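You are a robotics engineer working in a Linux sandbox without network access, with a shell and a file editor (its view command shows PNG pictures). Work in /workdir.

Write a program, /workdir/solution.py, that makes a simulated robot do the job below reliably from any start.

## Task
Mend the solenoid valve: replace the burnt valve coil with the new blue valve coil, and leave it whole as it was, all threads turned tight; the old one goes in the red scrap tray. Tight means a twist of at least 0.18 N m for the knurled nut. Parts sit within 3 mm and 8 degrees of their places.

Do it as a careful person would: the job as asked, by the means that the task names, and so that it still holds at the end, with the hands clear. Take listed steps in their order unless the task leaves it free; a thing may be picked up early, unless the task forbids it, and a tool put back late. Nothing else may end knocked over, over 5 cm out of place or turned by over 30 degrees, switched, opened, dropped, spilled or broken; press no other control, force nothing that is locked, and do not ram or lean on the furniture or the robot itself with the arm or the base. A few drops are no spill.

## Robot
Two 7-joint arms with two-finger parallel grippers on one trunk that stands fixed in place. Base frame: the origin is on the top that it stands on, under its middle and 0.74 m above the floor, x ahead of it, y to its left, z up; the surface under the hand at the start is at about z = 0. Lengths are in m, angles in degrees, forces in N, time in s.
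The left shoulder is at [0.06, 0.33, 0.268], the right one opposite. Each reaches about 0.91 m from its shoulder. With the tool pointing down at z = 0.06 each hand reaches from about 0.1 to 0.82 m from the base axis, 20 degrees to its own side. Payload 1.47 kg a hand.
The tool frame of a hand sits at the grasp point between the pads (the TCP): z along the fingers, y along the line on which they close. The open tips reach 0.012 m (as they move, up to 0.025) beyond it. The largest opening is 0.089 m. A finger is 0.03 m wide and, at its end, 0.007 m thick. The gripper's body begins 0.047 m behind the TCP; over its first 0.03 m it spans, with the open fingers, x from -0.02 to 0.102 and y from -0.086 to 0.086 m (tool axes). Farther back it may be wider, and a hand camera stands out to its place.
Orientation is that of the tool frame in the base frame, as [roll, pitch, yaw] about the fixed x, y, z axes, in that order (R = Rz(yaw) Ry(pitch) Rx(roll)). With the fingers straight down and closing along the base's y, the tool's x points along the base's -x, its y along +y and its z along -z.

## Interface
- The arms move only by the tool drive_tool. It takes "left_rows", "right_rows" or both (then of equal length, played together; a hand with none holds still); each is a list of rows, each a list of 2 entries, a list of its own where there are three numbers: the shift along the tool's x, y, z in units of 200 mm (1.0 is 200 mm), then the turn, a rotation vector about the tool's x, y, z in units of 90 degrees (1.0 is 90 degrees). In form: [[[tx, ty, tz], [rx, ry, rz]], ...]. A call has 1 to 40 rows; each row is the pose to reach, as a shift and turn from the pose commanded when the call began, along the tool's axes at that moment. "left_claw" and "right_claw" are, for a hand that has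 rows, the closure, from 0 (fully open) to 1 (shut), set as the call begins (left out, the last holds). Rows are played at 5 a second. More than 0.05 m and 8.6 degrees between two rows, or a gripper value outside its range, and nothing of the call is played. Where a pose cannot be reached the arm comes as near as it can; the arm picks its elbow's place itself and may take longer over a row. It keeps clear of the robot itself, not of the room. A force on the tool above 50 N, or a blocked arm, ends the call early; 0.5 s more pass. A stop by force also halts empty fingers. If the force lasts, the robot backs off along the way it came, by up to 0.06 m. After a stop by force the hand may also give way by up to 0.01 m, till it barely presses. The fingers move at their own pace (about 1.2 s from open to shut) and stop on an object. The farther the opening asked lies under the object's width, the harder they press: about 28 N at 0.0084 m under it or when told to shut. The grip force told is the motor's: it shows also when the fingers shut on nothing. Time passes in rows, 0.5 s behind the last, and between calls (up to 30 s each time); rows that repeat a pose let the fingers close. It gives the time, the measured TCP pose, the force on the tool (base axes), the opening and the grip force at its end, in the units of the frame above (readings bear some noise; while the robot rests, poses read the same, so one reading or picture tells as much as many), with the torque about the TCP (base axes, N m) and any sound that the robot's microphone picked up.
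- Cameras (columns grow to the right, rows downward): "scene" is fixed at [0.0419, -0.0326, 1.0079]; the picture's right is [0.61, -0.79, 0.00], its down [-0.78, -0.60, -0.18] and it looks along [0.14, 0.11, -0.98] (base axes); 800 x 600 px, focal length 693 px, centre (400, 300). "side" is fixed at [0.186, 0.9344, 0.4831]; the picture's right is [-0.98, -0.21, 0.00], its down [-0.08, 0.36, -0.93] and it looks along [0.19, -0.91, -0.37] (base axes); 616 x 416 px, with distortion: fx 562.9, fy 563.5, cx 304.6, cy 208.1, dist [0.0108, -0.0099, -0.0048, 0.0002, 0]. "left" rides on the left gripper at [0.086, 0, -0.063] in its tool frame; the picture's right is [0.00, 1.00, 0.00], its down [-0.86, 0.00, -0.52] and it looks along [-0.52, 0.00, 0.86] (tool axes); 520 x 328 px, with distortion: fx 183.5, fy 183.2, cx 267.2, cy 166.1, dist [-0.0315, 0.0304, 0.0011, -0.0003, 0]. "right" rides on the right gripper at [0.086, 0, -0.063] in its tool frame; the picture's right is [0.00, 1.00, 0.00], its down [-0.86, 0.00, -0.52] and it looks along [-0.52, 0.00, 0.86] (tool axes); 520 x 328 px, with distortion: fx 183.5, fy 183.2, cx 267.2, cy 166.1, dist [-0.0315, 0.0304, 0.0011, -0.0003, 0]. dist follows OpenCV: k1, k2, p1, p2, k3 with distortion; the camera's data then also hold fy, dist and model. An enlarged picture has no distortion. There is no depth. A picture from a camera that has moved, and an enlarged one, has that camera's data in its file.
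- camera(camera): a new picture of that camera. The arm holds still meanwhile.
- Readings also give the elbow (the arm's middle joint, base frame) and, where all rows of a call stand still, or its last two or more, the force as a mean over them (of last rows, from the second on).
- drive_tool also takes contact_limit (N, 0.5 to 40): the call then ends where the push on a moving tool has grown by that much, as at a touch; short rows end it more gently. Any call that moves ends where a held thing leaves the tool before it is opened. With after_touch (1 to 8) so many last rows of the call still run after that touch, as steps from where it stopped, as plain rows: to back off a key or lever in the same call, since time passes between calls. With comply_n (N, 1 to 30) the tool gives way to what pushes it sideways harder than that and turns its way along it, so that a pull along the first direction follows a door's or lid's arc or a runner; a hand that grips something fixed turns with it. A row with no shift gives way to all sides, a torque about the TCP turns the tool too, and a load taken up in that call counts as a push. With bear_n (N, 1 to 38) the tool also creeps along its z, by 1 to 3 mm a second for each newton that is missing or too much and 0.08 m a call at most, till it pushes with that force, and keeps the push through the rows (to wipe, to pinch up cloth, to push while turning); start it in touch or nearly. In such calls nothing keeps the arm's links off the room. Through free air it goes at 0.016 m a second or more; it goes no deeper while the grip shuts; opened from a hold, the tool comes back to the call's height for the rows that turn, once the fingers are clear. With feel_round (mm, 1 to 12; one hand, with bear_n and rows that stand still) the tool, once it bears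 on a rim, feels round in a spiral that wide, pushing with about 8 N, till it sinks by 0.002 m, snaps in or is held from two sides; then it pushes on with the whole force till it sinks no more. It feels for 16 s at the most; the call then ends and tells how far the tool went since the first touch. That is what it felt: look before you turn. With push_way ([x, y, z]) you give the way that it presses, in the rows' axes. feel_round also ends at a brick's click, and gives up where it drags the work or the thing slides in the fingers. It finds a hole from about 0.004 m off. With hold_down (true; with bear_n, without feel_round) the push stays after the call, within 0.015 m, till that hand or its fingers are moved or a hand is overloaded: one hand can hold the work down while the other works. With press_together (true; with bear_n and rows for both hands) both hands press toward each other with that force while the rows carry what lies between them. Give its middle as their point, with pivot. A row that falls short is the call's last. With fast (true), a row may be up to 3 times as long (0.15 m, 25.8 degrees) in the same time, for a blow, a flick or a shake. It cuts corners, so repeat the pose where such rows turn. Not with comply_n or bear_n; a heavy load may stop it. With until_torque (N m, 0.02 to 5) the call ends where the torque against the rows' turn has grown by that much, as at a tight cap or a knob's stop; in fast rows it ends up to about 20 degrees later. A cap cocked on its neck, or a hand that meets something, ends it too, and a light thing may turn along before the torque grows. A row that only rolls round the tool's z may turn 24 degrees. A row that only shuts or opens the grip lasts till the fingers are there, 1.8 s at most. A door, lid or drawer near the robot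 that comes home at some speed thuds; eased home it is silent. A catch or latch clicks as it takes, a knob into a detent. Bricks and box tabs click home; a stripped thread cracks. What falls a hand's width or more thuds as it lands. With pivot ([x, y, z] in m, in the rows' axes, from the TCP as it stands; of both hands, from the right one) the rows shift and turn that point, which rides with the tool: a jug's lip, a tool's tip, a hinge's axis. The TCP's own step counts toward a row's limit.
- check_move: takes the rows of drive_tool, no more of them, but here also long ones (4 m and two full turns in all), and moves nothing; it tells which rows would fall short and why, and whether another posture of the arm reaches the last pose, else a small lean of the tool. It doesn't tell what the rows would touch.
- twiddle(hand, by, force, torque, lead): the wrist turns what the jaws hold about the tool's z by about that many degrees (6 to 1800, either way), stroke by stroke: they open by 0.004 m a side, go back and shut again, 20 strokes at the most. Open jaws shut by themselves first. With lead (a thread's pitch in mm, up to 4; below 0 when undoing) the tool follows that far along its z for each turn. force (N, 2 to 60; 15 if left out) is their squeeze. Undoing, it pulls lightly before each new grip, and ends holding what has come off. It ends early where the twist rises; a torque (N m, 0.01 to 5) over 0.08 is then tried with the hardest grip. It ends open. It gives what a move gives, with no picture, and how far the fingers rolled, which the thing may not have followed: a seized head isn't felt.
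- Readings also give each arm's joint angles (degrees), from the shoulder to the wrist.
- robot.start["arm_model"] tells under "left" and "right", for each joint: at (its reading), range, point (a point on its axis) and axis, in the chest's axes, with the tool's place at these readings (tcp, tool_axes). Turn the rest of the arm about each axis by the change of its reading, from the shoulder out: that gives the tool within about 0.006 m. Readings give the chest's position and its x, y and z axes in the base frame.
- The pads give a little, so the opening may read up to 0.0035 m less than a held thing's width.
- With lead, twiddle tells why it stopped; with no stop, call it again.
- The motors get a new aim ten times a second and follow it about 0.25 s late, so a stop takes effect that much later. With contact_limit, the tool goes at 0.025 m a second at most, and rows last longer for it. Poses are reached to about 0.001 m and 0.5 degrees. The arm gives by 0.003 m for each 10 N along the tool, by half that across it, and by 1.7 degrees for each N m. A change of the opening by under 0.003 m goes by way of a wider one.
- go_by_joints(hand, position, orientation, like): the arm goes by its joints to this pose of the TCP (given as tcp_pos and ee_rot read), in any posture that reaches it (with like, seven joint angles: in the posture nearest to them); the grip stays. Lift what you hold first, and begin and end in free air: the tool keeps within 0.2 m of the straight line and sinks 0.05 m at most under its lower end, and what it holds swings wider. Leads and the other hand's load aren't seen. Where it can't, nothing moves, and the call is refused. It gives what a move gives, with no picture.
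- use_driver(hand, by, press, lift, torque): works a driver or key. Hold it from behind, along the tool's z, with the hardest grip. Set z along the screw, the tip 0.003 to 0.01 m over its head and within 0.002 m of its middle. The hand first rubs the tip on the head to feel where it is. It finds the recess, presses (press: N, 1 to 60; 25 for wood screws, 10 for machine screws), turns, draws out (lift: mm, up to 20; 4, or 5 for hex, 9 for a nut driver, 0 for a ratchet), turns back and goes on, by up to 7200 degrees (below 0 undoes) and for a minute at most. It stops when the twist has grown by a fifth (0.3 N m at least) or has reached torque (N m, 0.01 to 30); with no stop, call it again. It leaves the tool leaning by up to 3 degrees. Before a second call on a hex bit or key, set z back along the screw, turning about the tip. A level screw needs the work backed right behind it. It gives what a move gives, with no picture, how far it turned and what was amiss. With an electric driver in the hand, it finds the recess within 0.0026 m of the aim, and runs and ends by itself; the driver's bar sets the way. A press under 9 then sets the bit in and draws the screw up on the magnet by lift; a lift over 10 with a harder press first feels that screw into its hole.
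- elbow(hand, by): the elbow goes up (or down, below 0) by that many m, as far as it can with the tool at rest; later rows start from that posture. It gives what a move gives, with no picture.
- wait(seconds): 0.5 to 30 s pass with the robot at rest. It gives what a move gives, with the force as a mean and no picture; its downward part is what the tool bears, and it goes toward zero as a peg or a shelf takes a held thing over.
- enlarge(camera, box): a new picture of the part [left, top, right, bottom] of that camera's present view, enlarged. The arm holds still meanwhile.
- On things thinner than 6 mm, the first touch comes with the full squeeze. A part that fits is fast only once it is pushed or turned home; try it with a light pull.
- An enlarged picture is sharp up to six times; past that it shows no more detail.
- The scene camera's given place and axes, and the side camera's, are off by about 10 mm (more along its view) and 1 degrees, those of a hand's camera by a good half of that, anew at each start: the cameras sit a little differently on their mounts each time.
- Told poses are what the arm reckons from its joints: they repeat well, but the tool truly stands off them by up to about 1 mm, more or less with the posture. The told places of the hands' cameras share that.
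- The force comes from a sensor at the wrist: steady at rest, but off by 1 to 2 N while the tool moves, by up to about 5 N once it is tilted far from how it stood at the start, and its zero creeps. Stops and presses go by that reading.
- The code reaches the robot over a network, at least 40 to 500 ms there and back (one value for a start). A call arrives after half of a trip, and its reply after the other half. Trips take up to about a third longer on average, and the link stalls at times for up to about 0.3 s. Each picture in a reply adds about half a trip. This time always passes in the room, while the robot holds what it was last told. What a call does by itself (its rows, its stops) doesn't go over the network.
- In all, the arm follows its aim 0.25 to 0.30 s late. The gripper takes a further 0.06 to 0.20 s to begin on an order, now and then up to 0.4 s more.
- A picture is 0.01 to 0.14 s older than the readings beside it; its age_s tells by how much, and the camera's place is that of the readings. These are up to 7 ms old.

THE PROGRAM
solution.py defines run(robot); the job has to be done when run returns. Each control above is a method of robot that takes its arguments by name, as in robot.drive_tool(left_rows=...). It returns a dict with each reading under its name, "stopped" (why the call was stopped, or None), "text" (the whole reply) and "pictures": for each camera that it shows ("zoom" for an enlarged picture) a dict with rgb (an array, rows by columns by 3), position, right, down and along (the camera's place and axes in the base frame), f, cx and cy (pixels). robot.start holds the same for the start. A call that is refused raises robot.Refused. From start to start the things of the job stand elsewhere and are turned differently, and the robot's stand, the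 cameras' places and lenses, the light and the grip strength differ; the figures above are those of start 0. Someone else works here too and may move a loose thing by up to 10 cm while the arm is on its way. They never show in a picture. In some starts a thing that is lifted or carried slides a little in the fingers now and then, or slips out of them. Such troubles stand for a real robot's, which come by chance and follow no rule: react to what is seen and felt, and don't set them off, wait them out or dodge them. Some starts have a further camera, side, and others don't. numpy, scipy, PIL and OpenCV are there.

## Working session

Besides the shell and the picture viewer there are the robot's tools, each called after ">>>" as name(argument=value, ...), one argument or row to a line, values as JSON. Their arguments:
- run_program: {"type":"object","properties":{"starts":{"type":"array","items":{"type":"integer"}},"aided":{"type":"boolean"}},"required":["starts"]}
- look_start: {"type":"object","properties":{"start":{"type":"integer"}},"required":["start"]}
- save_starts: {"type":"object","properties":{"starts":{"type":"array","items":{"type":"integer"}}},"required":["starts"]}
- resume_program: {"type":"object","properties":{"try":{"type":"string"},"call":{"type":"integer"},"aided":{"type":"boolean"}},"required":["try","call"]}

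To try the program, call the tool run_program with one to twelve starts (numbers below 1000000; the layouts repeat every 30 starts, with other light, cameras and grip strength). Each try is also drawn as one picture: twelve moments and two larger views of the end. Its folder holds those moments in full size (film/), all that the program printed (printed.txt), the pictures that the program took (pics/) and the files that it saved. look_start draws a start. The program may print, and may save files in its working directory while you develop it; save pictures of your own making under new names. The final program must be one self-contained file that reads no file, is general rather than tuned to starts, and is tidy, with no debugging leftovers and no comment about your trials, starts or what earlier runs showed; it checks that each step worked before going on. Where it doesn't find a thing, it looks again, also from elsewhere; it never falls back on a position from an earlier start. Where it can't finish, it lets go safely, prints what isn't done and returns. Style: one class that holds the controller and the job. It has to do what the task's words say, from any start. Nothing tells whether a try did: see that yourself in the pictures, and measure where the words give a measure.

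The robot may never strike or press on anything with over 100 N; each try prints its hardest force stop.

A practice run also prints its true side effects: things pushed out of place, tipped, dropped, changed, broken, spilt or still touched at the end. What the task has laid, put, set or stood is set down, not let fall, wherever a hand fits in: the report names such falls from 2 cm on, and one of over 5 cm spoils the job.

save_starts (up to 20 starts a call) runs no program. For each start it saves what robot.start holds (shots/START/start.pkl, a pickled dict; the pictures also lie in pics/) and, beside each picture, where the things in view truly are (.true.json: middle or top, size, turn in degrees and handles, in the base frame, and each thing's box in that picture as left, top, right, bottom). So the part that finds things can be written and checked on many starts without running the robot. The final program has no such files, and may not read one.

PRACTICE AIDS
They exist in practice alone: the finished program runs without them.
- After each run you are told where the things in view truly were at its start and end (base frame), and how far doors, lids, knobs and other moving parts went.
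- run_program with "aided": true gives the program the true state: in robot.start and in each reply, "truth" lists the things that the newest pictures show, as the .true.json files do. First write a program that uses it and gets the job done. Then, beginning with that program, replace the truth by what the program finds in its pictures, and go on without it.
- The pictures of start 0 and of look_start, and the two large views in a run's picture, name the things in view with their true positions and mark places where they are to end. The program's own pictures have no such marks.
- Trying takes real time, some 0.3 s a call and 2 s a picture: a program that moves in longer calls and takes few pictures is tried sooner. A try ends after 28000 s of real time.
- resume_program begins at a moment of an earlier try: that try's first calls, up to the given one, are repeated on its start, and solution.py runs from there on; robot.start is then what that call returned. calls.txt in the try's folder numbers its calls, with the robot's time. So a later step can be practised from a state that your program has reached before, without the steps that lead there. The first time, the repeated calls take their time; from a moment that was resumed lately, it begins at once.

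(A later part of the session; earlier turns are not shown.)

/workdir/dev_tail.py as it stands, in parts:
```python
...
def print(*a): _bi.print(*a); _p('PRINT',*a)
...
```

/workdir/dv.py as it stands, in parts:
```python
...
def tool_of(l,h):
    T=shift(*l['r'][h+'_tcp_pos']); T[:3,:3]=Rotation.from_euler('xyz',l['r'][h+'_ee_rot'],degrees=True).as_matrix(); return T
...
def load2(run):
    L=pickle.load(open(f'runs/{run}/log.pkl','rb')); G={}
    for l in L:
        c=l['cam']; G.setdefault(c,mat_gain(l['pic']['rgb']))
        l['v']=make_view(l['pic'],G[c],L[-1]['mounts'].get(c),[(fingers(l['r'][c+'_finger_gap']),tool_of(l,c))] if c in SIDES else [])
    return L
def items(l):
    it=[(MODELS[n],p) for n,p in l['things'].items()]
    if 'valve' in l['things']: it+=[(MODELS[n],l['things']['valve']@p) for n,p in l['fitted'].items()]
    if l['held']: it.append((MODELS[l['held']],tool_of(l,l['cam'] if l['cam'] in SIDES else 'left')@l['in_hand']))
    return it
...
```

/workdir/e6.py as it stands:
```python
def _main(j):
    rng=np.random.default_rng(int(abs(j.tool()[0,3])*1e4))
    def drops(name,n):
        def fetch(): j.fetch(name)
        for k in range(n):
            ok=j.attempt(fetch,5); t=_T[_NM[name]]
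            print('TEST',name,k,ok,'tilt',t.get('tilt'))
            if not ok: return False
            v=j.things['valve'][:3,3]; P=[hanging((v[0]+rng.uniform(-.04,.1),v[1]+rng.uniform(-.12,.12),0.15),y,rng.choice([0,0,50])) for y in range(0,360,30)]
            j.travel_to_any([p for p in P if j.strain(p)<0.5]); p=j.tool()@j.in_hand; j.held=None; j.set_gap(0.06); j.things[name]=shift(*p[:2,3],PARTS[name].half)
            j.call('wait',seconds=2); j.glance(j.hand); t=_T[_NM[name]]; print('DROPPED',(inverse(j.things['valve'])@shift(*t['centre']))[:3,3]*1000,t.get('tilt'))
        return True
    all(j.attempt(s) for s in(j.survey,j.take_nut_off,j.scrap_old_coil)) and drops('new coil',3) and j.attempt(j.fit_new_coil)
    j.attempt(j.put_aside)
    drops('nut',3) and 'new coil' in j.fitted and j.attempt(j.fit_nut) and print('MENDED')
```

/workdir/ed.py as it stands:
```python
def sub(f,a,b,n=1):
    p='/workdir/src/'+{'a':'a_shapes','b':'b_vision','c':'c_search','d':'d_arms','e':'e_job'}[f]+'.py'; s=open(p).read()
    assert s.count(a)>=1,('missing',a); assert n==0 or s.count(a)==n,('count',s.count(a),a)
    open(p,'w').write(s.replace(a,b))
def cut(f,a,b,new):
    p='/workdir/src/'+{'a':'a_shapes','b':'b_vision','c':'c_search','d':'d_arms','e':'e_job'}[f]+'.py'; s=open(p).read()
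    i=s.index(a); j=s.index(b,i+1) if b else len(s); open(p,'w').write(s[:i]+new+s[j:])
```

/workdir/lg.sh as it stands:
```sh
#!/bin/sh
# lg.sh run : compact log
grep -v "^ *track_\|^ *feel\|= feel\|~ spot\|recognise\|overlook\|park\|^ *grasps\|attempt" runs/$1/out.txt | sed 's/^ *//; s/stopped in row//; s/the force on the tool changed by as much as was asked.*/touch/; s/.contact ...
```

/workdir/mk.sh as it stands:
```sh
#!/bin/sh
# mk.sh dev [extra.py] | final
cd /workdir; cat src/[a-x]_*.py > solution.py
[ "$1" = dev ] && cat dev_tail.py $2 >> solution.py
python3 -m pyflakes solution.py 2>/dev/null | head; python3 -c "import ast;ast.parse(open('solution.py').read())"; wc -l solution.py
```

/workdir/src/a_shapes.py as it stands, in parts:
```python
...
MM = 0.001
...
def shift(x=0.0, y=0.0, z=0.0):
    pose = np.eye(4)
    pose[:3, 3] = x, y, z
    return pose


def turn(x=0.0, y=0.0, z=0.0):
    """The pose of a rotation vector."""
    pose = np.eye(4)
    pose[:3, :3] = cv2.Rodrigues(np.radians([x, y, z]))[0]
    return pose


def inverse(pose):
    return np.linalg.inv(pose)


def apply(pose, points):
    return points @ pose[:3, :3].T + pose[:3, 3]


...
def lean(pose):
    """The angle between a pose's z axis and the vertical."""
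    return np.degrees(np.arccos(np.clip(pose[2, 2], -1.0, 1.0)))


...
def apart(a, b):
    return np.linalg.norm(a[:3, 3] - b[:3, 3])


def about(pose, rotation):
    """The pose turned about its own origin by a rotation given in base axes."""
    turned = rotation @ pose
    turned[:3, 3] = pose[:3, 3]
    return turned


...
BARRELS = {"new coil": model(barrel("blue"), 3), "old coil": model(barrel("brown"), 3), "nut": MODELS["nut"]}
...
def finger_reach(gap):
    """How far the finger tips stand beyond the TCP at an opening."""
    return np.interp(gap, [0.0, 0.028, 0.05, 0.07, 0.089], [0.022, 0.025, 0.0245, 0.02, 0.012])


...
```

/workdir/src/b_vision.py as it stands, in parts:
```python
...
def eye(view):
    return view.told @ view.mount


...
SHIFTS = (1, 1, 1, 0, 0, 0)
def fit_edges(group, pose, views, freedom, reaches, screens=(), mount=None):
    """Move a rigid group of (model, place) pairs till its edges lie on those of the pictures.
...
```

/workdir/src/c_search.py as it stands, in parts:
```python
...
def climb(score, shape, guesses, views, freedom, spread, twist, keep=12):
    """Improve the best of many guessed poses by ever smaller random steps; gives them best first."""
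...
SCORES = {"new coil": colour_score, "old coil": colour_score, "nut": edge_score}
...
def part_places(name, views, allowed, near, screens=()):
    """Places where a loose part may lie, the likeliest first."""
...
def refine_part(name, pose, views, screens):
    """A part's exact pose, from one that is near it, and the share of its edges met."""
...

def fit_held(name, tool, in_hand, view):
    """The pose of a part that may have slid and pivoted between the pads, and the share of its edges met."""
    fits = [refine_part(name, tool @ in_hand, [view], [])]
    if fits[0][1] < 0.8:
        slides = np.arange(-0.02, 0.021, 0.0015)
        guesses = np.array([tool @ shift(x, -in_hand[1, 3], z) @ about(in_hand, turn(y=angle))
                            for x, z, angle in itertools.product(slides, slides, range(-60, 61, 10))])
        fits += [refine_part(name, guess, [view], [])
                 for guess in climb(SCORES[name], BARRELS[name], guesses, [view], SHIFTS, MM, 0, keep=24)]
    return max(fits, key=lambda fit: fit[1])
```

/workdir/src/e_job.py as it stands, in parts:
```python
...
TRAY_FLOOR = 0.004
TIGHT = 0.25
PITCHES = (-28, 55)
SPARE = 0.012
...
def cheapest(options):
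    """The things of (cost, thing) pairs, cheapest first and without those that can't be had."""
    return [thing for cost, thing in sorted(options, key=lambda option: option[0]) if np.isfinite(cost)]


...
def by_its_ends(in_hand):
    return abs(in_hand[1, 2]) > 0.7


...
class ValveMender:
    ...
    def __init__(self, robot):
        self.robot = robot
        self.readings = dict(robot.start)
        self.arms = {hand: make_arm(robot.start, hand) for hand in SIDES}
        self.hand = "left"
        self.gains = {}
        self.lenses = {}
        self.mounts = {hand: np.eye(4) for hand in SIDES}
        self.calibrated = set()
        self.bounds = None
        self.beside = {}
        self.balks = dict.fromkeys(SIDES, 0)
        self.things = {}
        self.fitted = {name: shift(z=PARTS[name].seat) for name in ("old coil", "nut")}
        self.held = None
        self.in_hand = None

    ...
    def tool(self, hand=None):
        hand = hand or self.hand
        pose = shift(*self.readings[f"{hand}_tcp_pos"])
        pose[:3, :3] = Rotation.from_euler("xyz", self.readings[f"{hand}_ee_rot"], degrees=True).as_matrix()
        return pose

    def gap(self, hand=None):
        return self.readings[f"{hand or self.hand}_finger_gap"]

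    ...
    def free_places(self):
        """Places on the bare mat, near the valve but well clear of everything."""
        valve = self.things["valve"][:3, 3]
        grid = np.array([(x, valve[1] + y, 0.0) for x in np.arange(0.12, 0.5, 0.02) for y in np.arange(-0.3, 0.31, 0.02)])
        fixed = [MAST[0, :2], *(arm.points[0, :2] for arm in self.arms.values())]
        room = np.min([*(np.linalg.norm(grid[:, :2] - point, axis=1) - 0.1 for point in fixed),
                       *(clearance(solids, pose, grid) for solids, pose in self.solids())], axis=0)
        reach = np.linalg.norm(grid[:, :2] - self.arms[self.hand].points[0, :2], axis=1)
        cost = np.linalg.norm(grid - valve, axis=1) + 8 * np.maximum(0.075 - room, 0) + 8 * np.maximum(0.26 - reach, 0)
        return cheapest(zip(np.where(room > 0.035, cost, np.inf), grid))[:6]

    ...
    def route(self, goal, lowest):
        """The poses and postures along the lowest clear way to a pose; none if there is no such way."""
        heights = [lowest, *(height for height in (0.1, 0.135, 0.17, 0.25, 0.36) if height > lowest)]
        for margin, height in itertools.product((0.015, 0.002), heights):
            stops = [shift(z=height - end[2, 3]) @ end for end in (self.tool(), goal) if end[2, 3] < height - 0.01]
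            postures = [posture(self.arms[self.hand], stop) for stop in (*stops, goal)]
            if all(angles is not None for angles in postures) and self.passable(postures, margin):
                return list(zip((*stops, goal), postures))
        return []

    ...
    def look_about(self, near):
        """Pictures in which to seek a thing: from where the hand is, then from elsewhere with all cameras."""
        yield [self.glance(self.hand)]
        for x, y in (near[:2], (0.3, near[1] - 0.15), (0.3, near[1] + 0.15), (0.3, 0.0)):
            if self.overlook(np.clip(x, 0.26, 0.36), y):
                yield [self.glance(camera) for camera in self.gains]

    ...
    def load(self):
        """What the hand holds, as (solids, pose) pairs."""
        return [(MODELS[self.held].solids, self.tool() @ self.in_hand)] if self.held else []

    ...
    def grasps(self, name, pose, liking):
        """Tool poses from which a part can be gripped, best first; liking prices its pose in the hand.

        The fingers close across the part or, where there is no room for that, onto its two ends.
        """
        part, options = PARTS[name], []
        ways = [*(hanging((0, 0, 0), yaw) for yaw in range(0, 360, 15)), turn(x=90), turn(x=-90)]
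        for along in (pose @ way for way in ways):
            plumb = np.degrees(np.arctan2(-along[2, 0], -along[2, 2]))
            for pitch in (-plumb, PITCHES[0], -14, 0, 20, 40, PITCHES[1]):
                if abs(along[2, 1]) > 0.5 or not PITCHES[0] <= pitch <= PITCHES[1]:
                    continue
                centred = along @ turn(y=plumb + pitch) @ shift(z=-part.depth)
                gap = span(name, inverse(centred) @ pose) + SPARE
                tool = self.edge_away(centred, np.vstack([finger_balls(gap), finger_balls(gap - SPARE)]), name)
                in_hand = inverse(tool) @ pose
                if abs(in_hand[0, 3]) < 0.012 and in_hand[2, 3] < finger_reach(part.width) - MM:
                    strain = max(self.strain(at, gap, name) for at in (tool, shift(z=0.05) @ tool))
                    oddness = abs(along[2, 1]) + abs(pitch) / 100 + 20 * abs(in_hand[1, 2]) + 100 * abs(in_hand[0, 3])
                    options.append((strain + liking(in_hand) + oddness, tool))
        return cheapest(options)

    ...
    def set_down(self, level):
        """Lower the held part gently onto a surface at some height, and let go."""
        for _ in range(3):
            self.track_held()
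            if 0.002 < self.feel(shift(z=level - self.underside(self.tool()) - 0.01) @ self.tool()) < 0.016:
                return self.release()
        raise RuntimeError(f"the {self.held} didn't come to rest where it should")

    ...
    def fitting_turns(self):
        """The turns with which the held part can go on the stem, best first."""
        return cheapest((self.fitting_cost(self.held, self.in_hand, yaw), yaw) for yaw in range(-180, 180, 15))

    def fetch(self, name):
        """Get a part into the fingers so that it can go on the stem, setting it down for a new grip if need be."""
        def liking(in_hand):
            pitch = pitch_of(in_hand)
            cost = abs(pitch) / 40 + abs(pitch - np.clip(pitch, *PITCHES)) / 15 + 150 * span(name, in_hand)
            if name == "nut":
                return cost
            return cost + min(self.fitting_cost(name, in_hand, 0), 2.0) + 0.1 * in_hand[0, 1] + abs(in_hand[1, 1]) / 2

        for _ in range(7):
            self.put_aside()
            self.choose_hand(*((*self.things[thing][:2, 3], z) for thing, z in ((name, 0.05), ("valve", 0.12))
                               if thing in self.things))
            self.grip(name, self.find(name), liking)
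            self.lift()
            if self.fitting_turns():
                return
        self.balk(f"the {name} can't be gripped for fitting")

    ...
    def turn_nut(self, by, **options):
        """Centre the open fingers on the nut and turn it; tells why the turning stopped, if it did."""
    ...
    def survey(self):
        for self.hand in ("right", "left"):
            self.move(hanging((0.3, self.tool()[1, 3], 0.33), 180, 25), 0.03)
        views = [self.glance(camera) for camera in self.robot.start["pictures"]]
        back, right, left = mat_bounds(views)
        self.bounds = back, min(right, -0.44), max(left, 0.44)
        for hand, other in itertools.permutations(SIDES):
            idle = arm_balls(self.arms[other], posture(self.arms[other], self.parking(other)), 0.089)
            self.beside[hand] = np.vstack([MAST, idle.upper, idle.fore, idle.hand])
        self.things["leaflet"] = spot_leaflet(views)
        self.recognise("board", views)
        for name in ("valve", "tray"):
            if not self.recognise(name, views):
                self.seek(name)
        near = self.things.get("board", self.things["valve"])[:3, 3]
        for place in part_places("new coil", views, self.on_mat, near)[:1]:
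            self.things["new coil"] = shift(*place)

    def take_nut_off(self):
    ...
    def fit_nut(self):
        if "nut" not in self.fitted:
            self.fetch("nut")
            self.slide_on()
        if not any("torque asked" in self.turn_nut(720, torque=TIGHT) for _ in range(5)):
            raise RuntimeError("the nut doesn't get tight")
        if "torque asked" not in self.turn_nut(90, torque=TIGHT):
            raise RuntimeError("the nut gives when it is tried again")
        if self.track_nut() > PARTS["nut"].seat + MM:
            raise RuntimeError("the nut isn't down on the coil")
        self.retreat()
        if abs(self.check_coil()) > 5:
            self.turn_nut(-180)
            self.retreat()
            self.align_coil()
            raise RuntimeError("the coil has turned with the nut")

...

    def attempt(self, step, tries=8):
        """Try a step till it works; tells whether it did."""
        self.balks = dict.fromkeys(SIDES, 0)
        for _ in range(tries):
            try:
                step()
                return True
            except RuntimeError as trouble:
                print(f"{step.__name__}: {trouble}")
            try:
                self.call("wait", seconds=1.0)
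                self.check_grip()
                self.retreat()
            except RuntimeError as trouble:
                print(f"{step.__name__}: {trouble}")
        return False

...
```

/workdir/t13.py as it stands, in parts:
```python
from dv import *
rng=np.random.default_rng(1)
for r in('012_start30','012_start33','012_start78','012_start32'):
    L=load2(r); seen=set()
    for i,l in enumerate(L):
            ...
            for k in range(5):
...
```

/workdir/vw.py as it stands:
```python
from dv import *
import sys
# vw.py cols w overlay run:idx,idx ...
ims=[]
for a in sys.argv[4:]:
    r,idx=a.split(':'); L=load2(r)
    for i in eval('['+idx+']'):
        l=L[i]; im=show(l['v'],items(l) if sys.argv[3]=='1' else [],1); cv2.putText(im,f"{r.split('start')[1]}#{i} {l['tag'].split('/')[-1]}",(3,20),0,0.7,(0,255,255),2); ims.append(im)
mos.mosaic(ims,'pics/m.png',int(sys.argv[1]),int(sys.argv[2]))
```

```bash
cd /workdir && cat > solution.py <<'E'
def run(robot):
    s=robot.start
    h='left' if s['left_tcp_pos'][2]<s['right_tcp_pos'][2] else 'right'
    def d(a,n=1,**k):
        return robot.drive_tool(**{h+'_rows':[[[0,0,0],[0,0,a/90]]]*n},**{h+'_'+x:y for x,y in k.items()})
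    r=d(0,claw=1.0); r=d(0); o=[]
    for i in range(22):
        r=d(-2.0); o.append((r[h+'_ee_rot'][2],r[h+'_torque'][2]))
    print(o)
E
./lg.sh 018_start115 | sed -n '/^scrap_old/,/^fit_nut/p' | grep -v "^~ fe\|^= find\|^= inspect\|^find\|put_aside\|choose_hand\|^retreat\|> wait\|^lift\|^grip\|= grasps\|g88" | sed 's/ q \[.*\]//' | cut -c1-120 | head -150
```

```text
scrap_old_coil
> l {c0.42} t262 <351.6 92.7 132.1 y-5.8 l0.1v> g52.1
recheck old coil <351.4 92.6 68.6 y-95.9 l0.0>
= recheck <351.2 92.5 68.6 y-95.9 l0.0> 
> l {6.0} t265 <351.0 93.0 81.0 y-5.8 l0.0v> g52.1
> l {c1.0} t266 <350.9 93.3 81.0 y-5.9 l0.1v> g40.0
= grip None in_hand <0.3 0.5 12.4 y90.1 l0.0v> pitch 0.0
> l  t270 <351.3 92.4 139.6 y-5.8 l0.0v> g0.0 STOP  14: the held thing left the tool; the commanded pose is now the meas
PRINT scrap_old_coil: the old coil isn't in the fingers
> l {c0.53} t273 <351.3 92.5 139.6 y-5.8 l0.0v> g41.6
> l  t274 <351.3 92.5 149.4 y-5.8 l0.1v> g41.6
scrap_old_coil
inspect old coil [351.5  91.9  69. ]
~ fit_part old coil (<351.3 92.1 69.4 y-96.5 l0.1>,0.7607) TRUE [347, 94, 69] y-96 t0 #36
> l {c0.42} t297 <351.0 91.7 132.6 y-6.7 l0.0v> g51.6
recheck old coil <351.3 92.1 69.4 y-96.5 l0.1>
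= recheck <351.6 92.3 69.4 y-96.5 l0.1> 
> l {6.0} t300 <351.7 92.8 81.7 y-6.2 l0.1v> g51.6
> l {c1.0} t301 <351.8 92.9 82.5 y-6.2 l0.0v> g40.0
= grip None in_hand <-0.1 0.5 12.3 y90.3 l0.2v> pitch 0.1
> l  t305 <351.9 92.8 154.1 y-6.2 l0.0v> g40.0
~ fit_held old coil (<351.3 91.9 140.7 y-96.5 l0.1>,0.8478) TRUE [347, 93, 141] y-96 t0 #38
= track_held True in_hand <-0.5 1.0 13.4 y90.3 l0.1v> pitch -0.1
hold_over_tray
hold_over ([222.5 -78.2   4. ]) -4.414e-32
> go_by l  t307 <224.7 -75.9 153.7 y-30.0 l0.1v> g40.0
> go_by l  t308 <224.5 -77.0 66.6 y-29.9 l0.0v> g40.0
set_down 0.004
~ fit_held old coil (<224.2 -77.5 53.2 y-120.2 l0.2>,0.8841) TRUE [221, -75, 53] y-120 t0 #40
= track_held True in_hand <0.0 0.6 13.4 y90.3 l0.2v> pitch -0.2
> l {3.0} t313 <224.7 -77.2 36.6 y-30.0 l0.0v> g40.0 STOP  18: touch
> l {3.0} t314 <224.5 -76.9 36.5 y-30.0 l0.0v> g40.0 STOP  2: touch
release
> l {c0.37} t316 <223.3 -77.5 36.6 y-30.0 l0.0v> g55.9
> l  t317 <223.9 -77.2 76.1 y-29.9 l0.0v> g55.9
recheck old coil <224.2 -77.4 23.1 y-120.3 l0.2>
= recheck <224.3 -77.9 23.1 y-120.3 l0.2> 
fit_new_coil
fetch new coil
inspect new coil [229.2 132.3  20. ]
~ fit_part new coil (<228.2 136.0 19.1 y142.0 l0.1>,0.957) TRUE [230, 140, 19] y142 t0 #44
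> l {c0.42} t340 <228.1 135.8 82.3 y51.8 l0.0v> g52.1
recheck new coil <228.2 136.0 19.1 y142.0 l0.1>
= recheck <228.5 136.3 19.1 y142.0 l0.1> 
> l {6.0} t344 <227.9 136.6 31.5 y52.2 l0.2v> g52.1
> l {c1.0} t345 <227.9 136.6 31.6 y52.2 l0.2v> g40.0
= grip None in_hand <0.1 0.7 12.4 y-89.8 l0.2v> pitch -0.1
> l  t347 <228.4 137.0 57.0 y52.2 l0.2v> g40.0
~ fit_held new coil (<228.5 136.1 44.2 y142.1 l0.2>,0.8623) TRUE [231, 140, 44] y142 t0 #46
= track_held True in_hand <-0.7 0.7 12.8 y-89.9 l0.3v> pitch 0.1
slide_on
hold_over_stem
> go_by l  t350 <228.3 137.3 149.8 y52.3 l0.1v> g0.0 STOP stopped: the held thing left the tool; the commanded pose is n
PRINT fit_new_coil: the new coil isn't in the fingers
> l {c0.53} t353 <228.3 137.3 149.8 y52.3 l0.0v> g41.3
fit_new_coil
fetch new coil
inspect new coil [228.4 136.4  19. ]
~ fit_part new coil (<230.2 135.6 21.5 y37.7 l6.8>,0.01429) TRUE [267, 80, 19] y-109 t180 #49
~ part_places new coil ([265.6  93.2  20. ]) TRUE [267, 80, 19] y-109 t180 #50
inspect new coil [265.6  93.2  20. ]
~ fit_part new coil (<263.8 80.4 19.3 y-107.7 l0.0v>,0.9452) TRUE [267, 80, 19] y-109 t180 #53
> l {c0.42} t399 <235.5 89.6 74.7 y162.3 l27.9v> g52.1
recheck new coil <263.8 80.4 19.3 y-107.7 l0.0v>
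= recheck <264.2 80.8 19.3 y-107.7 l0.0v> 
> l {6.0} t402 <259.0 82.4 31.2 y162.3 l27.9v> g52.1
> l {c1.0} t403 <258.8 82.6 31.1 y162.3 l27.9v> g40.0
= grip None in_hand <0.7 0.0 13.0 y-90.0 l27.9> pitch 152.1
> l  t405 <257.8 82.6 56.0 y162.3 l27.9v> g40.0
~ fit_held new coil (<263.9 79.8 44.2 y-107.6 l0.6v>,0.9179) TRUE [266, 80, 44] y-109 t180 #55
= track_held True in_hand <-0.4 -0.9 13.6 y-90.0 l27.4> pitch 152.6
hold_over ([220.   92.4   0. ],[220.   72.4   0. ],[220.  112.4   0. ],..6) 55
> go_by l  t407 <257.0 83.1 99.7 y162.2 l27.8v> g40.0
REFUSED  {'hand': 'left', 'position': [0.37530502510931835, -0.07741714109716005, 0.1], 'orientation': [180.0, -54.99999
> go_by l  t409 <257.1 83.3 250.6 y162.3 l27.7v> g40.0
> go_by l  t415 <375.0 -76.9 249.9 y60.1 l55.2v> g40.0
> go_by l  t416 <375.1 -77.5 65.0 y60.0 l55.3v> g40.0
set_down 0
~ fit_held new coil (<383.8 -63.2 48.6 y153.0 l86.6>,0.8786) TRUE [380, -67, 54] y150 t97 #56
= track_held True in_hand <-4.0 0.4 23.1 y-91.3 l38.2> pitch 141.9
> l {3.0} t421 <375.3 -77.1 34.6 y60.0 l55.2v> g40.0
~ fit_held new coil (<383.8 -64.0 19.5 y150.4 l86.4>,0.8705) TRUE [381, -68, 24] y150 t97 #57
= track_held True in_hand <-3.5 0.8 21.4 y-90.3 l38.4> pitch 141.6
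> l {3.0} t422 <375.3 -77.2 33.9 y60.1 l55.2v> g40.0
~ fit_held new coil (<383.9 -64.1 18.8 y150.0 l86.5>,0.8993) TRUE [381, -68, 24] y150 t97 #58
= track_held True in_hand <-3.5 0.8 21.5 y-90.3 l38.3> pitch 141.7
> l {3.0} t423 <375.3 -77.2 33.9 y60.1 l55.2v> g40.0 STOP  1: touch
PRINT fit_new_coil: the new coil didn't come to rest where it should
> l  t430 <375.4 -76.7 168.1 y60.0 l55.1v> g40.0
fit_new_coil
fetch new coil
hold_over ([220.   92.4   0. ],[220.   72.4   0. ],[220.  112.4   0. ],..6) 55
> go_by l  t432 <364.3 -66.2 168.0 y-0.0 l55.2v> g40.0
> go_by l  t433 <363.9 -67.0 73.4 y0.1 l55.1v> g40.0
set_down 0
~ fit_held new coil (<380.0 -67.8 57.6 y93.0 l87.1>,0.927) TRUE [375, -66, 62] y90 t95 #59
= track_held True in_hand <-3.8 0.8 22.2 y-91.5 l37.9> pitch 142.2
> l {3.0} t439 <364.3 -66.2 35.3 y0.1 l55.2v> g40.0 STOP  20: touch
> l {3.0} t440 <364.0 -66.8 35.4 y-0.0 l55.1v> g40.0 STOP  1: touch
~ fit_held new coil (<379.9 -67.9 20.8 y90.7 l86.7>,0.8741) TRUE [375, -67, 24] y90 t95 #60
= track_held True in_hand <-2.9 1.1 21.4 y-90.7 l38.2> pitch 141.8
> l {3.0} t442 <364.2 -66.5 35.4 y0.1 l55.2v> g40.0 STOP  2: touch
release
> l {c0.37} t444 <364.3 -66.5 35.3 y0.1 l55.2v> g55.9
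> l  t445 <330.6 -66.0 58.1 y0.1 l55.1v> g55.9
inspect new coil [380.2 -67.6  20.8]
~ fit_part new coil (<383.3 -64.8 25.6 y-89.5 l69.8>,0.9102) TRUE [382, -64, 22] y90 t110 #63
> l {c0.42} t476 <342.3 -64.0 73.5 y0.0 l40.0v> g52.1
recheck new coil <383.3 -64.8 25.6 y-89.5 l69.8>
= recheck <383.7 -64.8 25.6 y-89.5 l69.8> 
> l {6.0} t479 <376.0 -64.2 35.6 y0.6 l40.2v> g52.1
> l {c1.0} t481 <375.9 -64.3 35.8 y0.6 l40.2v> g40.0
= grip None in_hand <-0.6 0.5 12.7 y90.4 l29.6v> pitch -29.6
> l  t483 <375.8 -64.0 60.8 y0.6 l40.2v> g38.9
~ fit_held new coil (<381.2 -65.7 24.9 y-91.2 l69.4>,0.8163) TRUE [379, -65, 22] y87 t110 #65
= track_held True in_hand <-19.0 1.1 30.9 y91.0 l29.2v> pitch -29.1
> l  t484 <375.7 -64.5 76.2 y0.4 l40.1v> g0.0 STOP  5: the held thing left the tool; the commanded pose is now the measu
PRINT fit_new_coil: the new coil isn't in the fingers
> l {c0.53} t488 <375.5 -64.6 75.7 y0.4 l40.1v> g41.6
> l  t491 <375.3 -64.3 154.4 y0.4 l40.1v> g41.6
fit_new_coil
fetch new coil
inspect new coil [381.1 -66.   19. ]
~ fit_part new coil (<378.6 -66.5 25.8 y-89.5 l69.7>,0.9252) TRUE [377, -65, 22] y89 t110 #68
> l {c0.42} t520 <337.9 -64.3 74.1 y-0.2 l40.2v> g51.6
recheck new coil <378.6 -66.5 25.8 y-89.5 l69.7>
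= recheck <379.3 -66.4 25.8 y-89.5 l69.7> 
> l {6.0} t523 <371.4 -65.4 35.6 y-0.2 l40.2v> g51.6
> l {c1.0} t524 <370.9 -65.6 35.9 y-0.2 l39.9v> g40.0
= grip None in_hand <-0.3 0.6 12.6 y89.9 l29.6v> pitch -29.6
> l  t526 <370.8 -65.9 60.3 y-0.1 l39.8v> g40.0
~ fit_held new coil (<383.0 -67.9 34.2 y-88.8 l69.2>,0.8489) TRUE [381, -67, 31] y89 t110 #70
= track_held True in_hand <-7.4 0.9 27.9 y89.7 l29.5v> pitch -29.5
> l  t528 <371.3 -65.1 77.2 y-0.1 l39.8v> g40.0
~ fit_held new coil (<384.3 -67.1 48.2 y-88.5 l72.4>,0.7801) TRUE [382, -66, 48] y89 t110 #71
= track_held True in_hand <-8.5 0.9 30.7 y89.6 l32.7v> pitch -32.7
slide_on
hold_over_stem
> go_by l  t531 <370.8 -65.2 250.6 y-0.2 l39.9v> g40.0
> go_by l  t533 <391.5 90.2 227.9 y-1.4 l17.4v> g0.0 STOP stopped: the held thing left the tool; the commanded pose is n
PRINT fit_new_coil: the new coil isn't in the fingers
> l {c0.53} t536 <391.6 90.6 228.6 y-1.3 l17.3v> g42.1
fit_new_coil
fetch new coil
inspect new coil [374.2  88.8  19. ]
~ fit_part new coil (<366.5 92.9 20.9 y-53.0 l23.7>,0) TRUE [451, -25, 19] y59 t180 #74
~ part_places new coil ([438.1 -26.5  20. ]) TRUE [451, -25, 19] y59 t180 #75
inspect new coil [438.1 -26.5  20. ]
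~ fit_part new coil (<454.7 -28.4 18.8 y58.8 l0.2v>,0.9215) TRUE [451, -25, 19] y59 t180 #78
> l {c0.42} t574 <426.4 -19.8 74.6 y163.8 l28.0v> g52.1
```

>>> resume_program(
  try="014_start91",
  call=187,
)

```text
start 91: the program ran to its end; ended at 575 s after 24 calls; force stops 0; side effects: sv nut is still touched; picture: runs/019_start91/film.png
truly, at the start (base frame, m): solenoid valve middle [0.153, 0.032, 0.049], turned -82.0 degrees; blue valve coil middle [0.227, 0.295, 0.019], turned -84.0 degrees; knurled nut middle [0.153, 0.032, 0.095], turned -82.0 degrees; burnt valve coil middle [0.149, 0.031, 0.069], turned -82.0 degrees; valve leaflet middle [0.458, 0.087, 0.133], turned -87.0 degrees; spares board middle [0.174, 0.232, 0.005], turned -102.0 degrees; red scrap tray middle [0.159, -0.143, 0.015], turned -97.0 degrees
truly, at the end (base frame, m): solenoid valve middle [0.152, 0.033, 0.049], turned -82.0 degrees; blue valve coil middle [0.149, 0.032, 0.069], turned -82.0 degrees; knurled nut middle [0.152, 0.033, 0.096], turned -40.0 degrees; burnt valve coil middle [0.155, -0.141, 0.023], turned -149.0 degrees; red scrap tray top [0.159, -0.143, 0.004], turned 83.0 degrees; red scrap tray middle [0.159, -0.143, 0.015], turned -97.0 degrees; spares board middle [0.174, 0.232, 0.005], turned -102.0 degrees; valve leaflet middle [0.458, 0.087, 0.133], turned -87.0 degrees
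[(-1.4, -0.16), (1.0, -0.12), (2.9, -0.12), (4.9, -0.17), (7.1, -0.12), (9.2, -0.1), (11.2, -0.11), (13.1, -0.07), (15.1, -0.06), (17.3, -0.06), (19.2, -0.05), (21.1, -0.06), (23.2, -0.05), (25.3, -0.02), (27.3, -0.01), (29.2, -0.02), (31.1, -0.01), (33.3, -0.02), (35.2, -0.02), (37.4, -0.02), (39.3, -0.02), (41.2, -0.02)]
```

```bash
cd /workdir && cat > solution.py <<'E'
def run(robot):
    s=robot.start
    h='left' if s['left_tcp_pos'][2]<s['right_tcp_pos'][2] else 'right'
    def d(a,n=1,**k):
        return robot.drive_tool(**{h+'_rows':[[[0,0,0],[0,0,a/90]]]*n},**{h+'_'+x:y for x,y in k.items()})
    def tr():
        T={t['name']:t for t in robot.camera(camera=h)['truth']}
        return [T[n]['yaw'] for n in('knurled nut','blue valve coil','solenoid valve') if n in T]
    def tw(by,t):
        r=robot.twiddle(hand=h,by=by,torque=t,lead=1.0); print('tw',by,t,r['text'].split('chest axes')[1].split('\n')[1:],[l for l in r['text'].split('\n') if 'sound' in l],tr())
    def undo():
        r=d(0,claw=1.0); r=d(0); print('undo',[d(-2.0)[h+'_torque'][2] for i in range(8)],tr()); d(0,claw=0.53)
    tw(90,0.25); tw(30,0.30); tw(30,0.34); undo()
    tw(90,0.25); tw(30,0.38); undo()
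    tw(90,0.25); tw(30,0.8); tw(30,0.8); undo()
E
grep -h "gripper_force" -o -c runs/018_start115/out.txt; python3 - <<'E'
import pickle,glob
for f in sorted(glob.glob('/workdir/runs/01[78]*/log.pkl')):
    L=pickle.load(open(f,'rb')); print(f.split('start')[1][:3],max(l['r'][l['cam']+'_gripper_force'] for l in L if l['held']),end='; ')
E
```

```text
0
101 28.6; 102 28.5; 107 28.5; 110 28.2; 112 28.6; 93/ 28.5; 96/ 28.6; 97/ 28.3; 98/ 28.5; 100 28.2; 104 28.6; 105 28.6; 106 28.1; 109 28.2; 113 28.3; 114 28.2; 115 28.4; 118 28.4; 90/ 28.1; 95/ 28.4; 99/ 27.8; 
```

>>> resume_program(
  try="014_start91",
  call=187,
  aided=true,
)

```text
start 91: the program ran to its end; ended at 664 s after 52 calls; force stops 0; side effects: none; picture: runs/020_start91/film.png
truly, at the start (base frame, m): solenoid valve middle [0.153, 0.032, 0.049], turned -82.0 degrees; blue valve coil middle [0.227, 0.295, 0.019], turned -84.0 degrees; knurled nut middle [0.153, 0.032, 0.095], turned -82.0 degrees; burnt valve coil middle [0.149, 0.031, 0.069], turned -82.0 degrees; valve leaflet middle [0.458, 0.087, 0.133], turned -87.0 degrees; spares board middle [0.174, 0.232, 0.005], turned -102.0 degrees; red scrap tray middle [0.159, -0.143, 0.015], turned -97.0 degrees
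truly, at the end (base frame, m): solenoid valve middle [0.152, 0.033, 0.049], turned -82.0 degrees; blue valve coil middle [0.149, 0.032, 0.069], turned -82.0 degrees; knurled nut middle [0.152, 0.033, 0.095], turned -91.0 degrees; burnt valve coil middle [0.155, -0.141, 0.023], turned -149.0 degrees; red scrap tray top [0.159, -0.143, 0.004], turned 83.0 degrees; red scrap tray middle [0.159, -0.143, 0.015], turned -97.0 degrees; spares board middle [0.174, 0.232, 0.005], turned -102.0 degrees; valve leaflet middle [0.458, 0.087, 0.133], turned -87.0 degrees
tw 90 0.25 ['fingers rolled: 1.0', 'strokes: 2', 'stopped: the twist at the wrist rose to the torque asked for'] [] [-87.0, -82.0, -82.0]
tw 30 0.3 ['fingers rolled: 30.0', 'strokes: 1'] [] [-92.0, -82.0, -82.0]
tw 30 0.34 ['fingers rolled: 30.0', 'strokes: 2'] [] [-93.0, -82.0, -82.0]
undo [-0.23, -0.19, -0.17, -0.14, -0.12, -0.18, -0.22, -0.27] [-92.0, -82.0, -82.0]
tw 90 0.25 ['fingers rolled: 1.0', 'strokes: 2', 'stopped: the twist at the wrist rose to the torque asked for'] [] [-92.0, -82.0, -82.0]
tw 30 0.38 ['fingers rolled: 30.0', 'strokes: 1'] [] [-92.0, -82.0, -82.0]
undo [-0.13, -0.17, -0.24, -0.22, -0.24, -0.3, -0.28, -0.08] [-86.0, -82.0, -82.0]
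tw 90 0.25 ['fingers rolled: 1.0', 'strokes: 2', 'stopped: the twist at the wrist rose to the torque asked for'] [] [-91.0, -82.0, -82.0]
tw 30 0.8 ['fingers rolled: 30.0', 'strokes: 1'] [] [-92.0, -82.0, -82.0]
tw 30 0.8 ['fingers rolled: 30.0', 'strokes: 1'] [] [-93.0, -82.0, -82.0]
undo [-0.3, -0.2, -0.24, -0.15, -0.17, -0.13, -0.18, -0.17] [-91.0, -82.0, -82.0]
```

```bash
cd /workdir && python3 - <<'E'
from ed import *
sub('e','''        if "torque asked" not in self.turn_nut(90, torque=TIGHT):
''','''        self.turn_nut(45, torque=FIRMEST)
        if "torque asked" not in self.turn_nut(90, torque=TIGHT):
''')
sub('e','''TIGHT = 0.25
''','''TIGHT = 0.22
FIRMEST = 0.33
''')
sub('e','(0.1, 0.135, 0.17, 0.25, 0.36)','(0.1, 0.135, 0.17, 0.2, 0.25, 0.36)')
E
./lg.sh 018_start115 | grep -B14 -A6 "PRINT.*fell short" | grep -v "^~ fe" | cut -c1-150; ./lg.sh 018_start109 | grep "PRINT\|left the tool\|= track_held\|fit_part" | sed 's/ q \[.*\]//' | cut -c1-110; python3 vw.py 3 420 1 018_start115:55,57,60
```

```text
> l {c0.32} t623 <163.7 79.8 78.4 y-126.7 l33.2v> g60.5
recheck new coil <165.0 114.0 20.3 y-95.6 l90.0>
= recheck <164.8 114.3 20.3 y-95.6 l90.0> 
> l {6.0} t627 <165.7 106.2 36.0 y-126.7 l33.2v> g60.5
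> l {c1.0} t629 <165.7 106.4 35.8 y-127.1 l33.2v> g44.0
= grip None in_hand <2.1 -0.1 17.5 y-44.9 l61.9v> pitch 61.9
lift
> l  t630 <165.3 106.1 61.6 y-127.1 l33.1v> g33.5
PRINT fit_new_coil: the new coil isn't in the fingers
> wait l {'seconds': 1.0} t632 <165.9 103.6 65.3 y-127.1 l32.8v> g0.0 q [68, 1, 5, 146, -11, 64, -46]
retreat
> l {c0.53} t634 <165.8 103.7 65.2 y-127.1 l32.8v> g42.1
> l  t638 <165.5 106.3 157.4 y-127.2 l33.0v> g42.1
PRINT fit_new_coil: a move fell short: out of reach
fit_new_coil
fetch new coil
put_aside
choose_hand (0.1645,0.1142,0.05) (0.3514,0.09244,0.12)
= choose_hand None left
find new coil
= track_held True in_hand <-0.1 -0.4 22.3 y0.0 l0.5v> pitch 0.4
= track_held True in_hand <-1.1 1.2 21.6 y-0.0 l0.4v> pitch -0.2
= track_held True in_hand <1.3 0.2 12.7 y89.9 l0.2v> pitch -0.1
= track_held True in_hand <1.1 0.3 12.4 y89.9 l2.4v> pitch -2.4
~ fit_part new coil (<373.0 369.1 19.2 y-58.9 l0.3>,0.9673) TRUE [371, 367, 19] y-59 t0 #41
= track_held True in_hand <-0.3 -0.9 18.2 y90.1 l0.1v> pitch 0.0
PRINT fit_new_coil: the new coil isn't in the fingers
~ fit_part new coil (<273.6 154.5 66.5 y157.1 l9.4>,0.2853) TRUE [453, 343, 18] y131 t90 #46
~ fit_part new coil (<454.1 340.2 20.2 y-165.6 l89.9>,0.9218) TRUE [453, 343, 18] y131 t90 #50
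= track_held True in_hand <2.3 3.4 14.9 y-168.9 l62.4v> pitch 62.3
> go_by l  t399 <343.0 297.2 99.4 y-89.8 l54.9v> g0.0 STOP stopped: the held thing left the tool; the commande
PRINT fit_new_coil: the new coil isn't in the fingers
~ fit_part new coil (<360.7 321.5 23.9 y-158.7 l3.7>,0.09848) TRUE [367, 355, 18] y139 t90 #55
~ fit_part new coil (<363.4 357.5 20.2 y74.8 l90.1>,0.9241) TRUE [367, 355, 18] y139 t90 #59
= track_held False in_hand <3.8 -0.5 19.7 y-29.9 l62.2v> pitch 62.2
> go_by l  t460 <367.7 362.5 84.6 y47.7 l27.9v> g0.0 STOP stopped: the held thing left the tool; the commanded
PRINT fit_new_coil: the new coil isn't in the fingers
~ fit_part new coil (<366.2 356.4 20.1 y53.0 l90.0>,0.8584) TRUE [370, 354, 20] y-32 t90 #64
= track_held True in_hand <-4.6 4.2 15.8 y-161.2 l33.5v> pitch -33.3
= track_held True in_hand <-6.1 3.2 14.9 y-161.0 l34.2v> pitch -34.0
~ fit_part new coil (<340.2 284.6 19.2 y-169.0 l0.1>,0.9881) TRUE [340, 289, 19] y-169 t0 #70
= track_held True in_hand <0.4 1.0 13.2 y90.3 l0.5v> pitch 0.4
= track_held True in_hand <-0.5 0.4 13.3 y90.3 l0.6v> pitch 0.5
= track_held True in_hand <-0.8 0.3 13.0 y90.3 l0.7v> pitch 0.6
= track_held True in_hand <-1.0 0.0 13.0 y90.3 l0.7v> pitch 0.4
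~ fit_part nut (<378.8 102.7 7.7 y37.5 l0.6>,0.9603) TRUE [380, 103, 8] y-94 t0 #87
= track_held True in_hand <-2.1 0.7 22.0 y-75.1 l1.3v> pitch 1.1
= track_held True in_hand <-1.9 0.4 21.6 y-75.0 l0.9v> pitch 0.4
= track_held True in_hand <-2.3 0.4 21.7 y-75.0 l0.9v> pitch 0.5
PRINT The valve is mended.
```

View /workdir/pics/m.png

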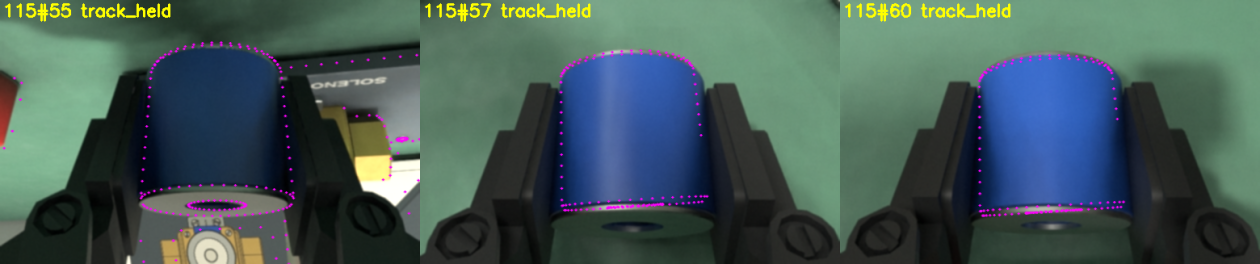

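```bash
cd /workdir && python3 - <<'E'
from ed import *
cut('c','def fit_held(','','''def fit_held(name, tool, in_hand, view):
    """The pose of a part that may have slid or, less likely, pivoted between the pads; and its share."""
    before = tool @ in_hand
    fits = [refine_part(name, before, [view], [])]
    if fits[0][1] < 0.8 or apart(fits[0][0], before) > 0.003:
        slides = np.arange(-0.02, 0.021, 0.0015)
        for angles, keep in (([0], 4), (range(-60, 61, 10), 20)):
            guesses = np.array([tool @ shift(x, -in_hand[1, 3], z) @ about(in_hand, turn(y=angle))
                                for x, z, angle in itertools.product(slides, slides, angles)])
            fits += [refine_part(name, guess, [view], [])
                     for guess in climb(SCORES[name], BARRELS[name], guesses, [view], SHIFTS, MM, 0, keep)]
    return max(fits, key=lambda fit: fit[1] - min(lean(inverse(before) @ fit[0]), 8) / 100)
''')
sub('e','''                    oddness = abs(along[2, 1]) + abs(pitch) / 100 + 20 * abs(in_hand[1, 2]) + 100 * abs(in_hand[0, 3])
''','''                    oddness = abs(along[2, 1]) + abs(pitch) / 100 + 20 * by_its_ends(in_hand) + 200 * apart(tool, centred)
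''')
sub('e','''            if self.fitting_turns():
                return
''','''            if self.fitting_turns() and self.in_hand[2, 3] < finger_reach(self.gap()):
                return
''')
sub('e','def attempt(self, step, tries=8):','def attempt(self, step, tries=15):')
sub('e','''        for place in part_places("new coil", views, self.on_mat, near)[:1]:
            self.things["new coil"] = shift(*place)
''','''        for views in itertools.chain([views], self.look_about(near)):
            for place in part_places("new coil", views, self.on_mat, near):
                self.things["new coil"] = shift(*place)
                return
        raise RuntimeError("the new coil isn't to be seen")
''')
sub('e','''        return cheapest(zip(np.where(room > 0.035''','''        cost += sum(np.linalg.norm(grid[:, :2] - place, axis=1) < 0.08 for place in self.uneven)
        return cheapest(zip(np.where(room > 0.035''')
sub('e','''        raise RuntimeError(f"the {self.held} didn't come to rest''','''        self.uneven.append(self.tool()[:2, 3])
        raise RuntimeError(f"the {self.held} didn't come to rest''')
sub('e','''        self.things = {}
''','''        self.things = {}
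        self.uneven = []
''')
E
cat > t21.py <<'E'
from dv import *
import glob,re
NM={'new coil':'blue valve coil','old coil':'burnt valve coil','nut':'knurled nut'}
for f in sorted(glob.glob('runs/01[78]*/log.pkl')):
    r=f.split('/')[1]; L=load2(r)
    for i,l in enumerate(L[:-1]):
        if l['tag'].endswith('track_held'):
            T=tool_of(l,l['cam']); P0,q0=refine_part(l['held'],T@l['in_hand'],[l['v']],[])
            if q0<0.8 or apart(P0,T@l['in_hand'])>0.003:
                P,q=fit_held(l['held'],T,l['in_hand'],l['v']); t=l['T'][NM[l['held']]]; c=apply(P,np.array([0,-0.0037*(l['held']!='nut'),0]))
                print(r[9:],i,l['held'],'%.2f->%.2f'%(q0,q),'slid %.0f'%(apart(P,T@l['in_hand'])*1e3),'lean %.0f/%d'%(lean(P),t['tilt']),'err',((c-t['centre'])*1e3).round())
E
python3 t21.py
```

```text
102 29 nut 0.95->0.96 slid 3 lean 1/0 err [ 1. -2. -2.]
107 29 nut 0.99->0.99 slid 3 lean 1/0 err [ 1. -2. -1.]
107 30 nut 0.94->0.95 slid 3 lean 2/1 err [ 0.  1. -1.]
110 43 new coil 0.95->0.95 slid 4 lean 4/4 err [ 0. -0.  1.]
112 34 old coil 0.77->0.79 slid 2 lean 1/0 err [ 0. -0. -1.]
100 57 nut 1.00->1.00 slid 4 lean 1/1 err [ 1.  0. -2.]
105 29 nut 0.99->0.99 slid 4 lean 1/0 err [ 2. -1. -2.]
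109 52 new coil 1.00->1.00 slid 4 lean 91/90 err [-0.  1. -0.]
109 61 new coil 0.32->0.56 slid 17 lean 91/90 err [-16.   6.  43.]
109 66 new coil 0.89->0.89 slid 6 lean 89/90 err [-1. -1. -1.]
115 56 new coil 0.75->0.86 slid 9 lean 86/97 err [ 4.  4. -8.]
115 59 new coil 0.75->0.92 slid 0 lean 87/95 err [ 5. -2. -8.]
115 65 new coil 0.82->0.84 slid 29 lean 73/110 err [ 1. -1. -4.]
115 70 new coil 0.85->0.85 slid 17 lean 69/110 err [ 1. -1. -0.]
115 71 new coil 0.78->0.78 slid 3 lean 72/110 err [ 1. -1. -3.]
115 81 new coil 0.88->0.88 slid 7 lean 87/94 err [-1. -4. -6.]
115 96 new coil 0.44->0.93 slid 26 lean 0/0 err [-1. -1.  1.]
90 42 new coil 0.99->0.99 slid 4 lean 90/90 err [ 0. -0.  0.]
```

```bash
cd /workdir && python3 - <<'E'
from ed import *
cut('c','def fit_held(','','''def fit_held(name, tool, in_hand, view):
    """The pose of a part that may have slid or, less likely, pivoted between the pads; and its share."""
    def slid(angles, keep):
        slides = np.arange(-0.02, 0.021, 0.0015)
        guesses = np.array([tool @ shift(x, -in_hand[1, 3], z) @ about(in_hand, turn(y=angle))
                            for x, z, angle in itertools.product(slides, slides, angles)])
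        return climb(SCORES[name], BARRELS[name], guesses, [view], SHIFTS, MM, 0, keep)

    before = tool @ in_hand
    fits = [refine_part(name, before, [view], [])]
    if fits[0][1] < 0.8 or apart(fits[0][0], before) > 0.005:
        fits += [fit_edges([(BARRELS[name], np.eye(4))], guess, [view], SHIFTS, [3, 2, 1, 1]) for guess in slid([0], 4)]
        fits += [refine_part(name, guess, [view], []) for guess in slid(range(-60, 61, 10), 24)]
    return max(fits, key=lambda fit: fit[1] - np.clip(lean(inverse(before) @ fit[0]) - 3, 0, 8) / 100)
''')
E
python3 t21.py; python3 t13.py
```

```text
102 29 nut 0.95->0.95 slid 3 lean 1/0 err [ 1. -2. -2.]
107 29 nut 0.99->0.99 slid 3 lean 1/0 err [ 1. -2. -1.]
107 30 nut 0.94->0.94 slid 3 lean 2/1 err [ 0.  1. -1.]
110 43 new coil 0.95->0.95 slid 4 lean 4/4 err [ 0. -0.  1.]
112 34 old coil 0.77->0.84 slid 2 lean 0/0 err [ 1. -0. -1.]
100 57 nut 1.00->1.00 slid 4 lean 1/1 err [ 1.  0. -2.]
105 29 nut 0.99->0.99 slid 4 lean 1/0 err [ 2. -1. -2.]
109 52 new coil 1.00->1.00 slid 4 lean 91/90 err [-0.  1. -0.]
109 61 new coil 0.32->0.66 slid 25 lean 71/90 err [-6. 28. 39.]
109 66 new coil 0.89->0.89 slid 6 lean 89/90 err [-1. -1. -1.]
115 56 new coil 0.75->0.88 slid 10 lean 87/97 err [ 4.  4. -9.]
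115 59 new coil 0.75->0.93 slid 1 lean 87/95 err [ 5. -2. -8.]
115 65 new coil 0.82->0.84 slid 29 lean 73/110 err [ 1. -1. -4.]
115 70 new coil 0.85->0.85 slid 17 lean 69/110 err [ 1. -1. -0.]
115 71 new coil 0.78->0.78 slid 3 lean 72/110 err [ 1. -1. -3.]
115 81 new coil 0.88->0.91 slid 7 lean 87/94 err [-1. -4. -6.]
115 96 new coil 0.44->0.93 slid 26 lean 0/0 err [-1. -1.  1.]
90 42 new coil 0.99->0.99 slid 4 lean 90/90 err [ 0. -0.  0.]
012_start30 new coil 0.85 | 0.86 0.1mm 0 | 0.86 0.1mm 0 | 0.86 0.1mm 0 | 0.88 0.0mm 0 | 0.86 0.1mm 0 1.6s
012_start30 nut 0.99 | 0.99 0.1mm 0 | 0.99 0.0mm 0 | 0.99 0.0mm 0 | 1.00 1.6mm 3 | 0.62 6.6mm 86 1.3s
012_start33 new coil 0.96 | 0.96 0.0mm 0 | 0.96 0.0mm 0 | 0.96 0.0mm 0 | 0.96 0.0mm 0 | 0.96 0.0mm 0 1.4s
012_start33 nut 0.99 | 0.99 0.0mm 0 | 0.99 0.0mm 0 | 0.67 31.0mm 55 | 0.67 30.4mm 55 | 0.99 1.4mm 2 0.9s
012_start78 new coil 0.88 | 0.89 0.0mm 0 | 0.90 0.0mm 0 | 0.89 0.0mm 0 | 0.89 0.0mm 0 | 0.89 0.0mm 0 1.6s
012_start78 nut 0.99 | 1.00 0.1mm 0 | 1.00 0.1mm 0 | 1.00 0.1mm 0 | 1.00 0.1mm 0 | 1.00 0.1mm 0 1.2s
012_start32 new coil 0.93 | 0.93 0.0mm 0 | 0.93 0.0mm 0 | 0.93 0.0mm 0 | 0.93 0.0mm 0 | 0.93 0.0mm 0 1.4s
012_start32 nut 0.96 | 0.98 0.1mm 0 | 0.99 0.2mm 0 | 0.63 11.8mm 21 | 0.99 0.1mm 0 | 1.00 2.7mm 4 0.9s
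```

```bash
cd /workdir && ./mk.sh dev e6.py
```

```text
1670 solution.py
```

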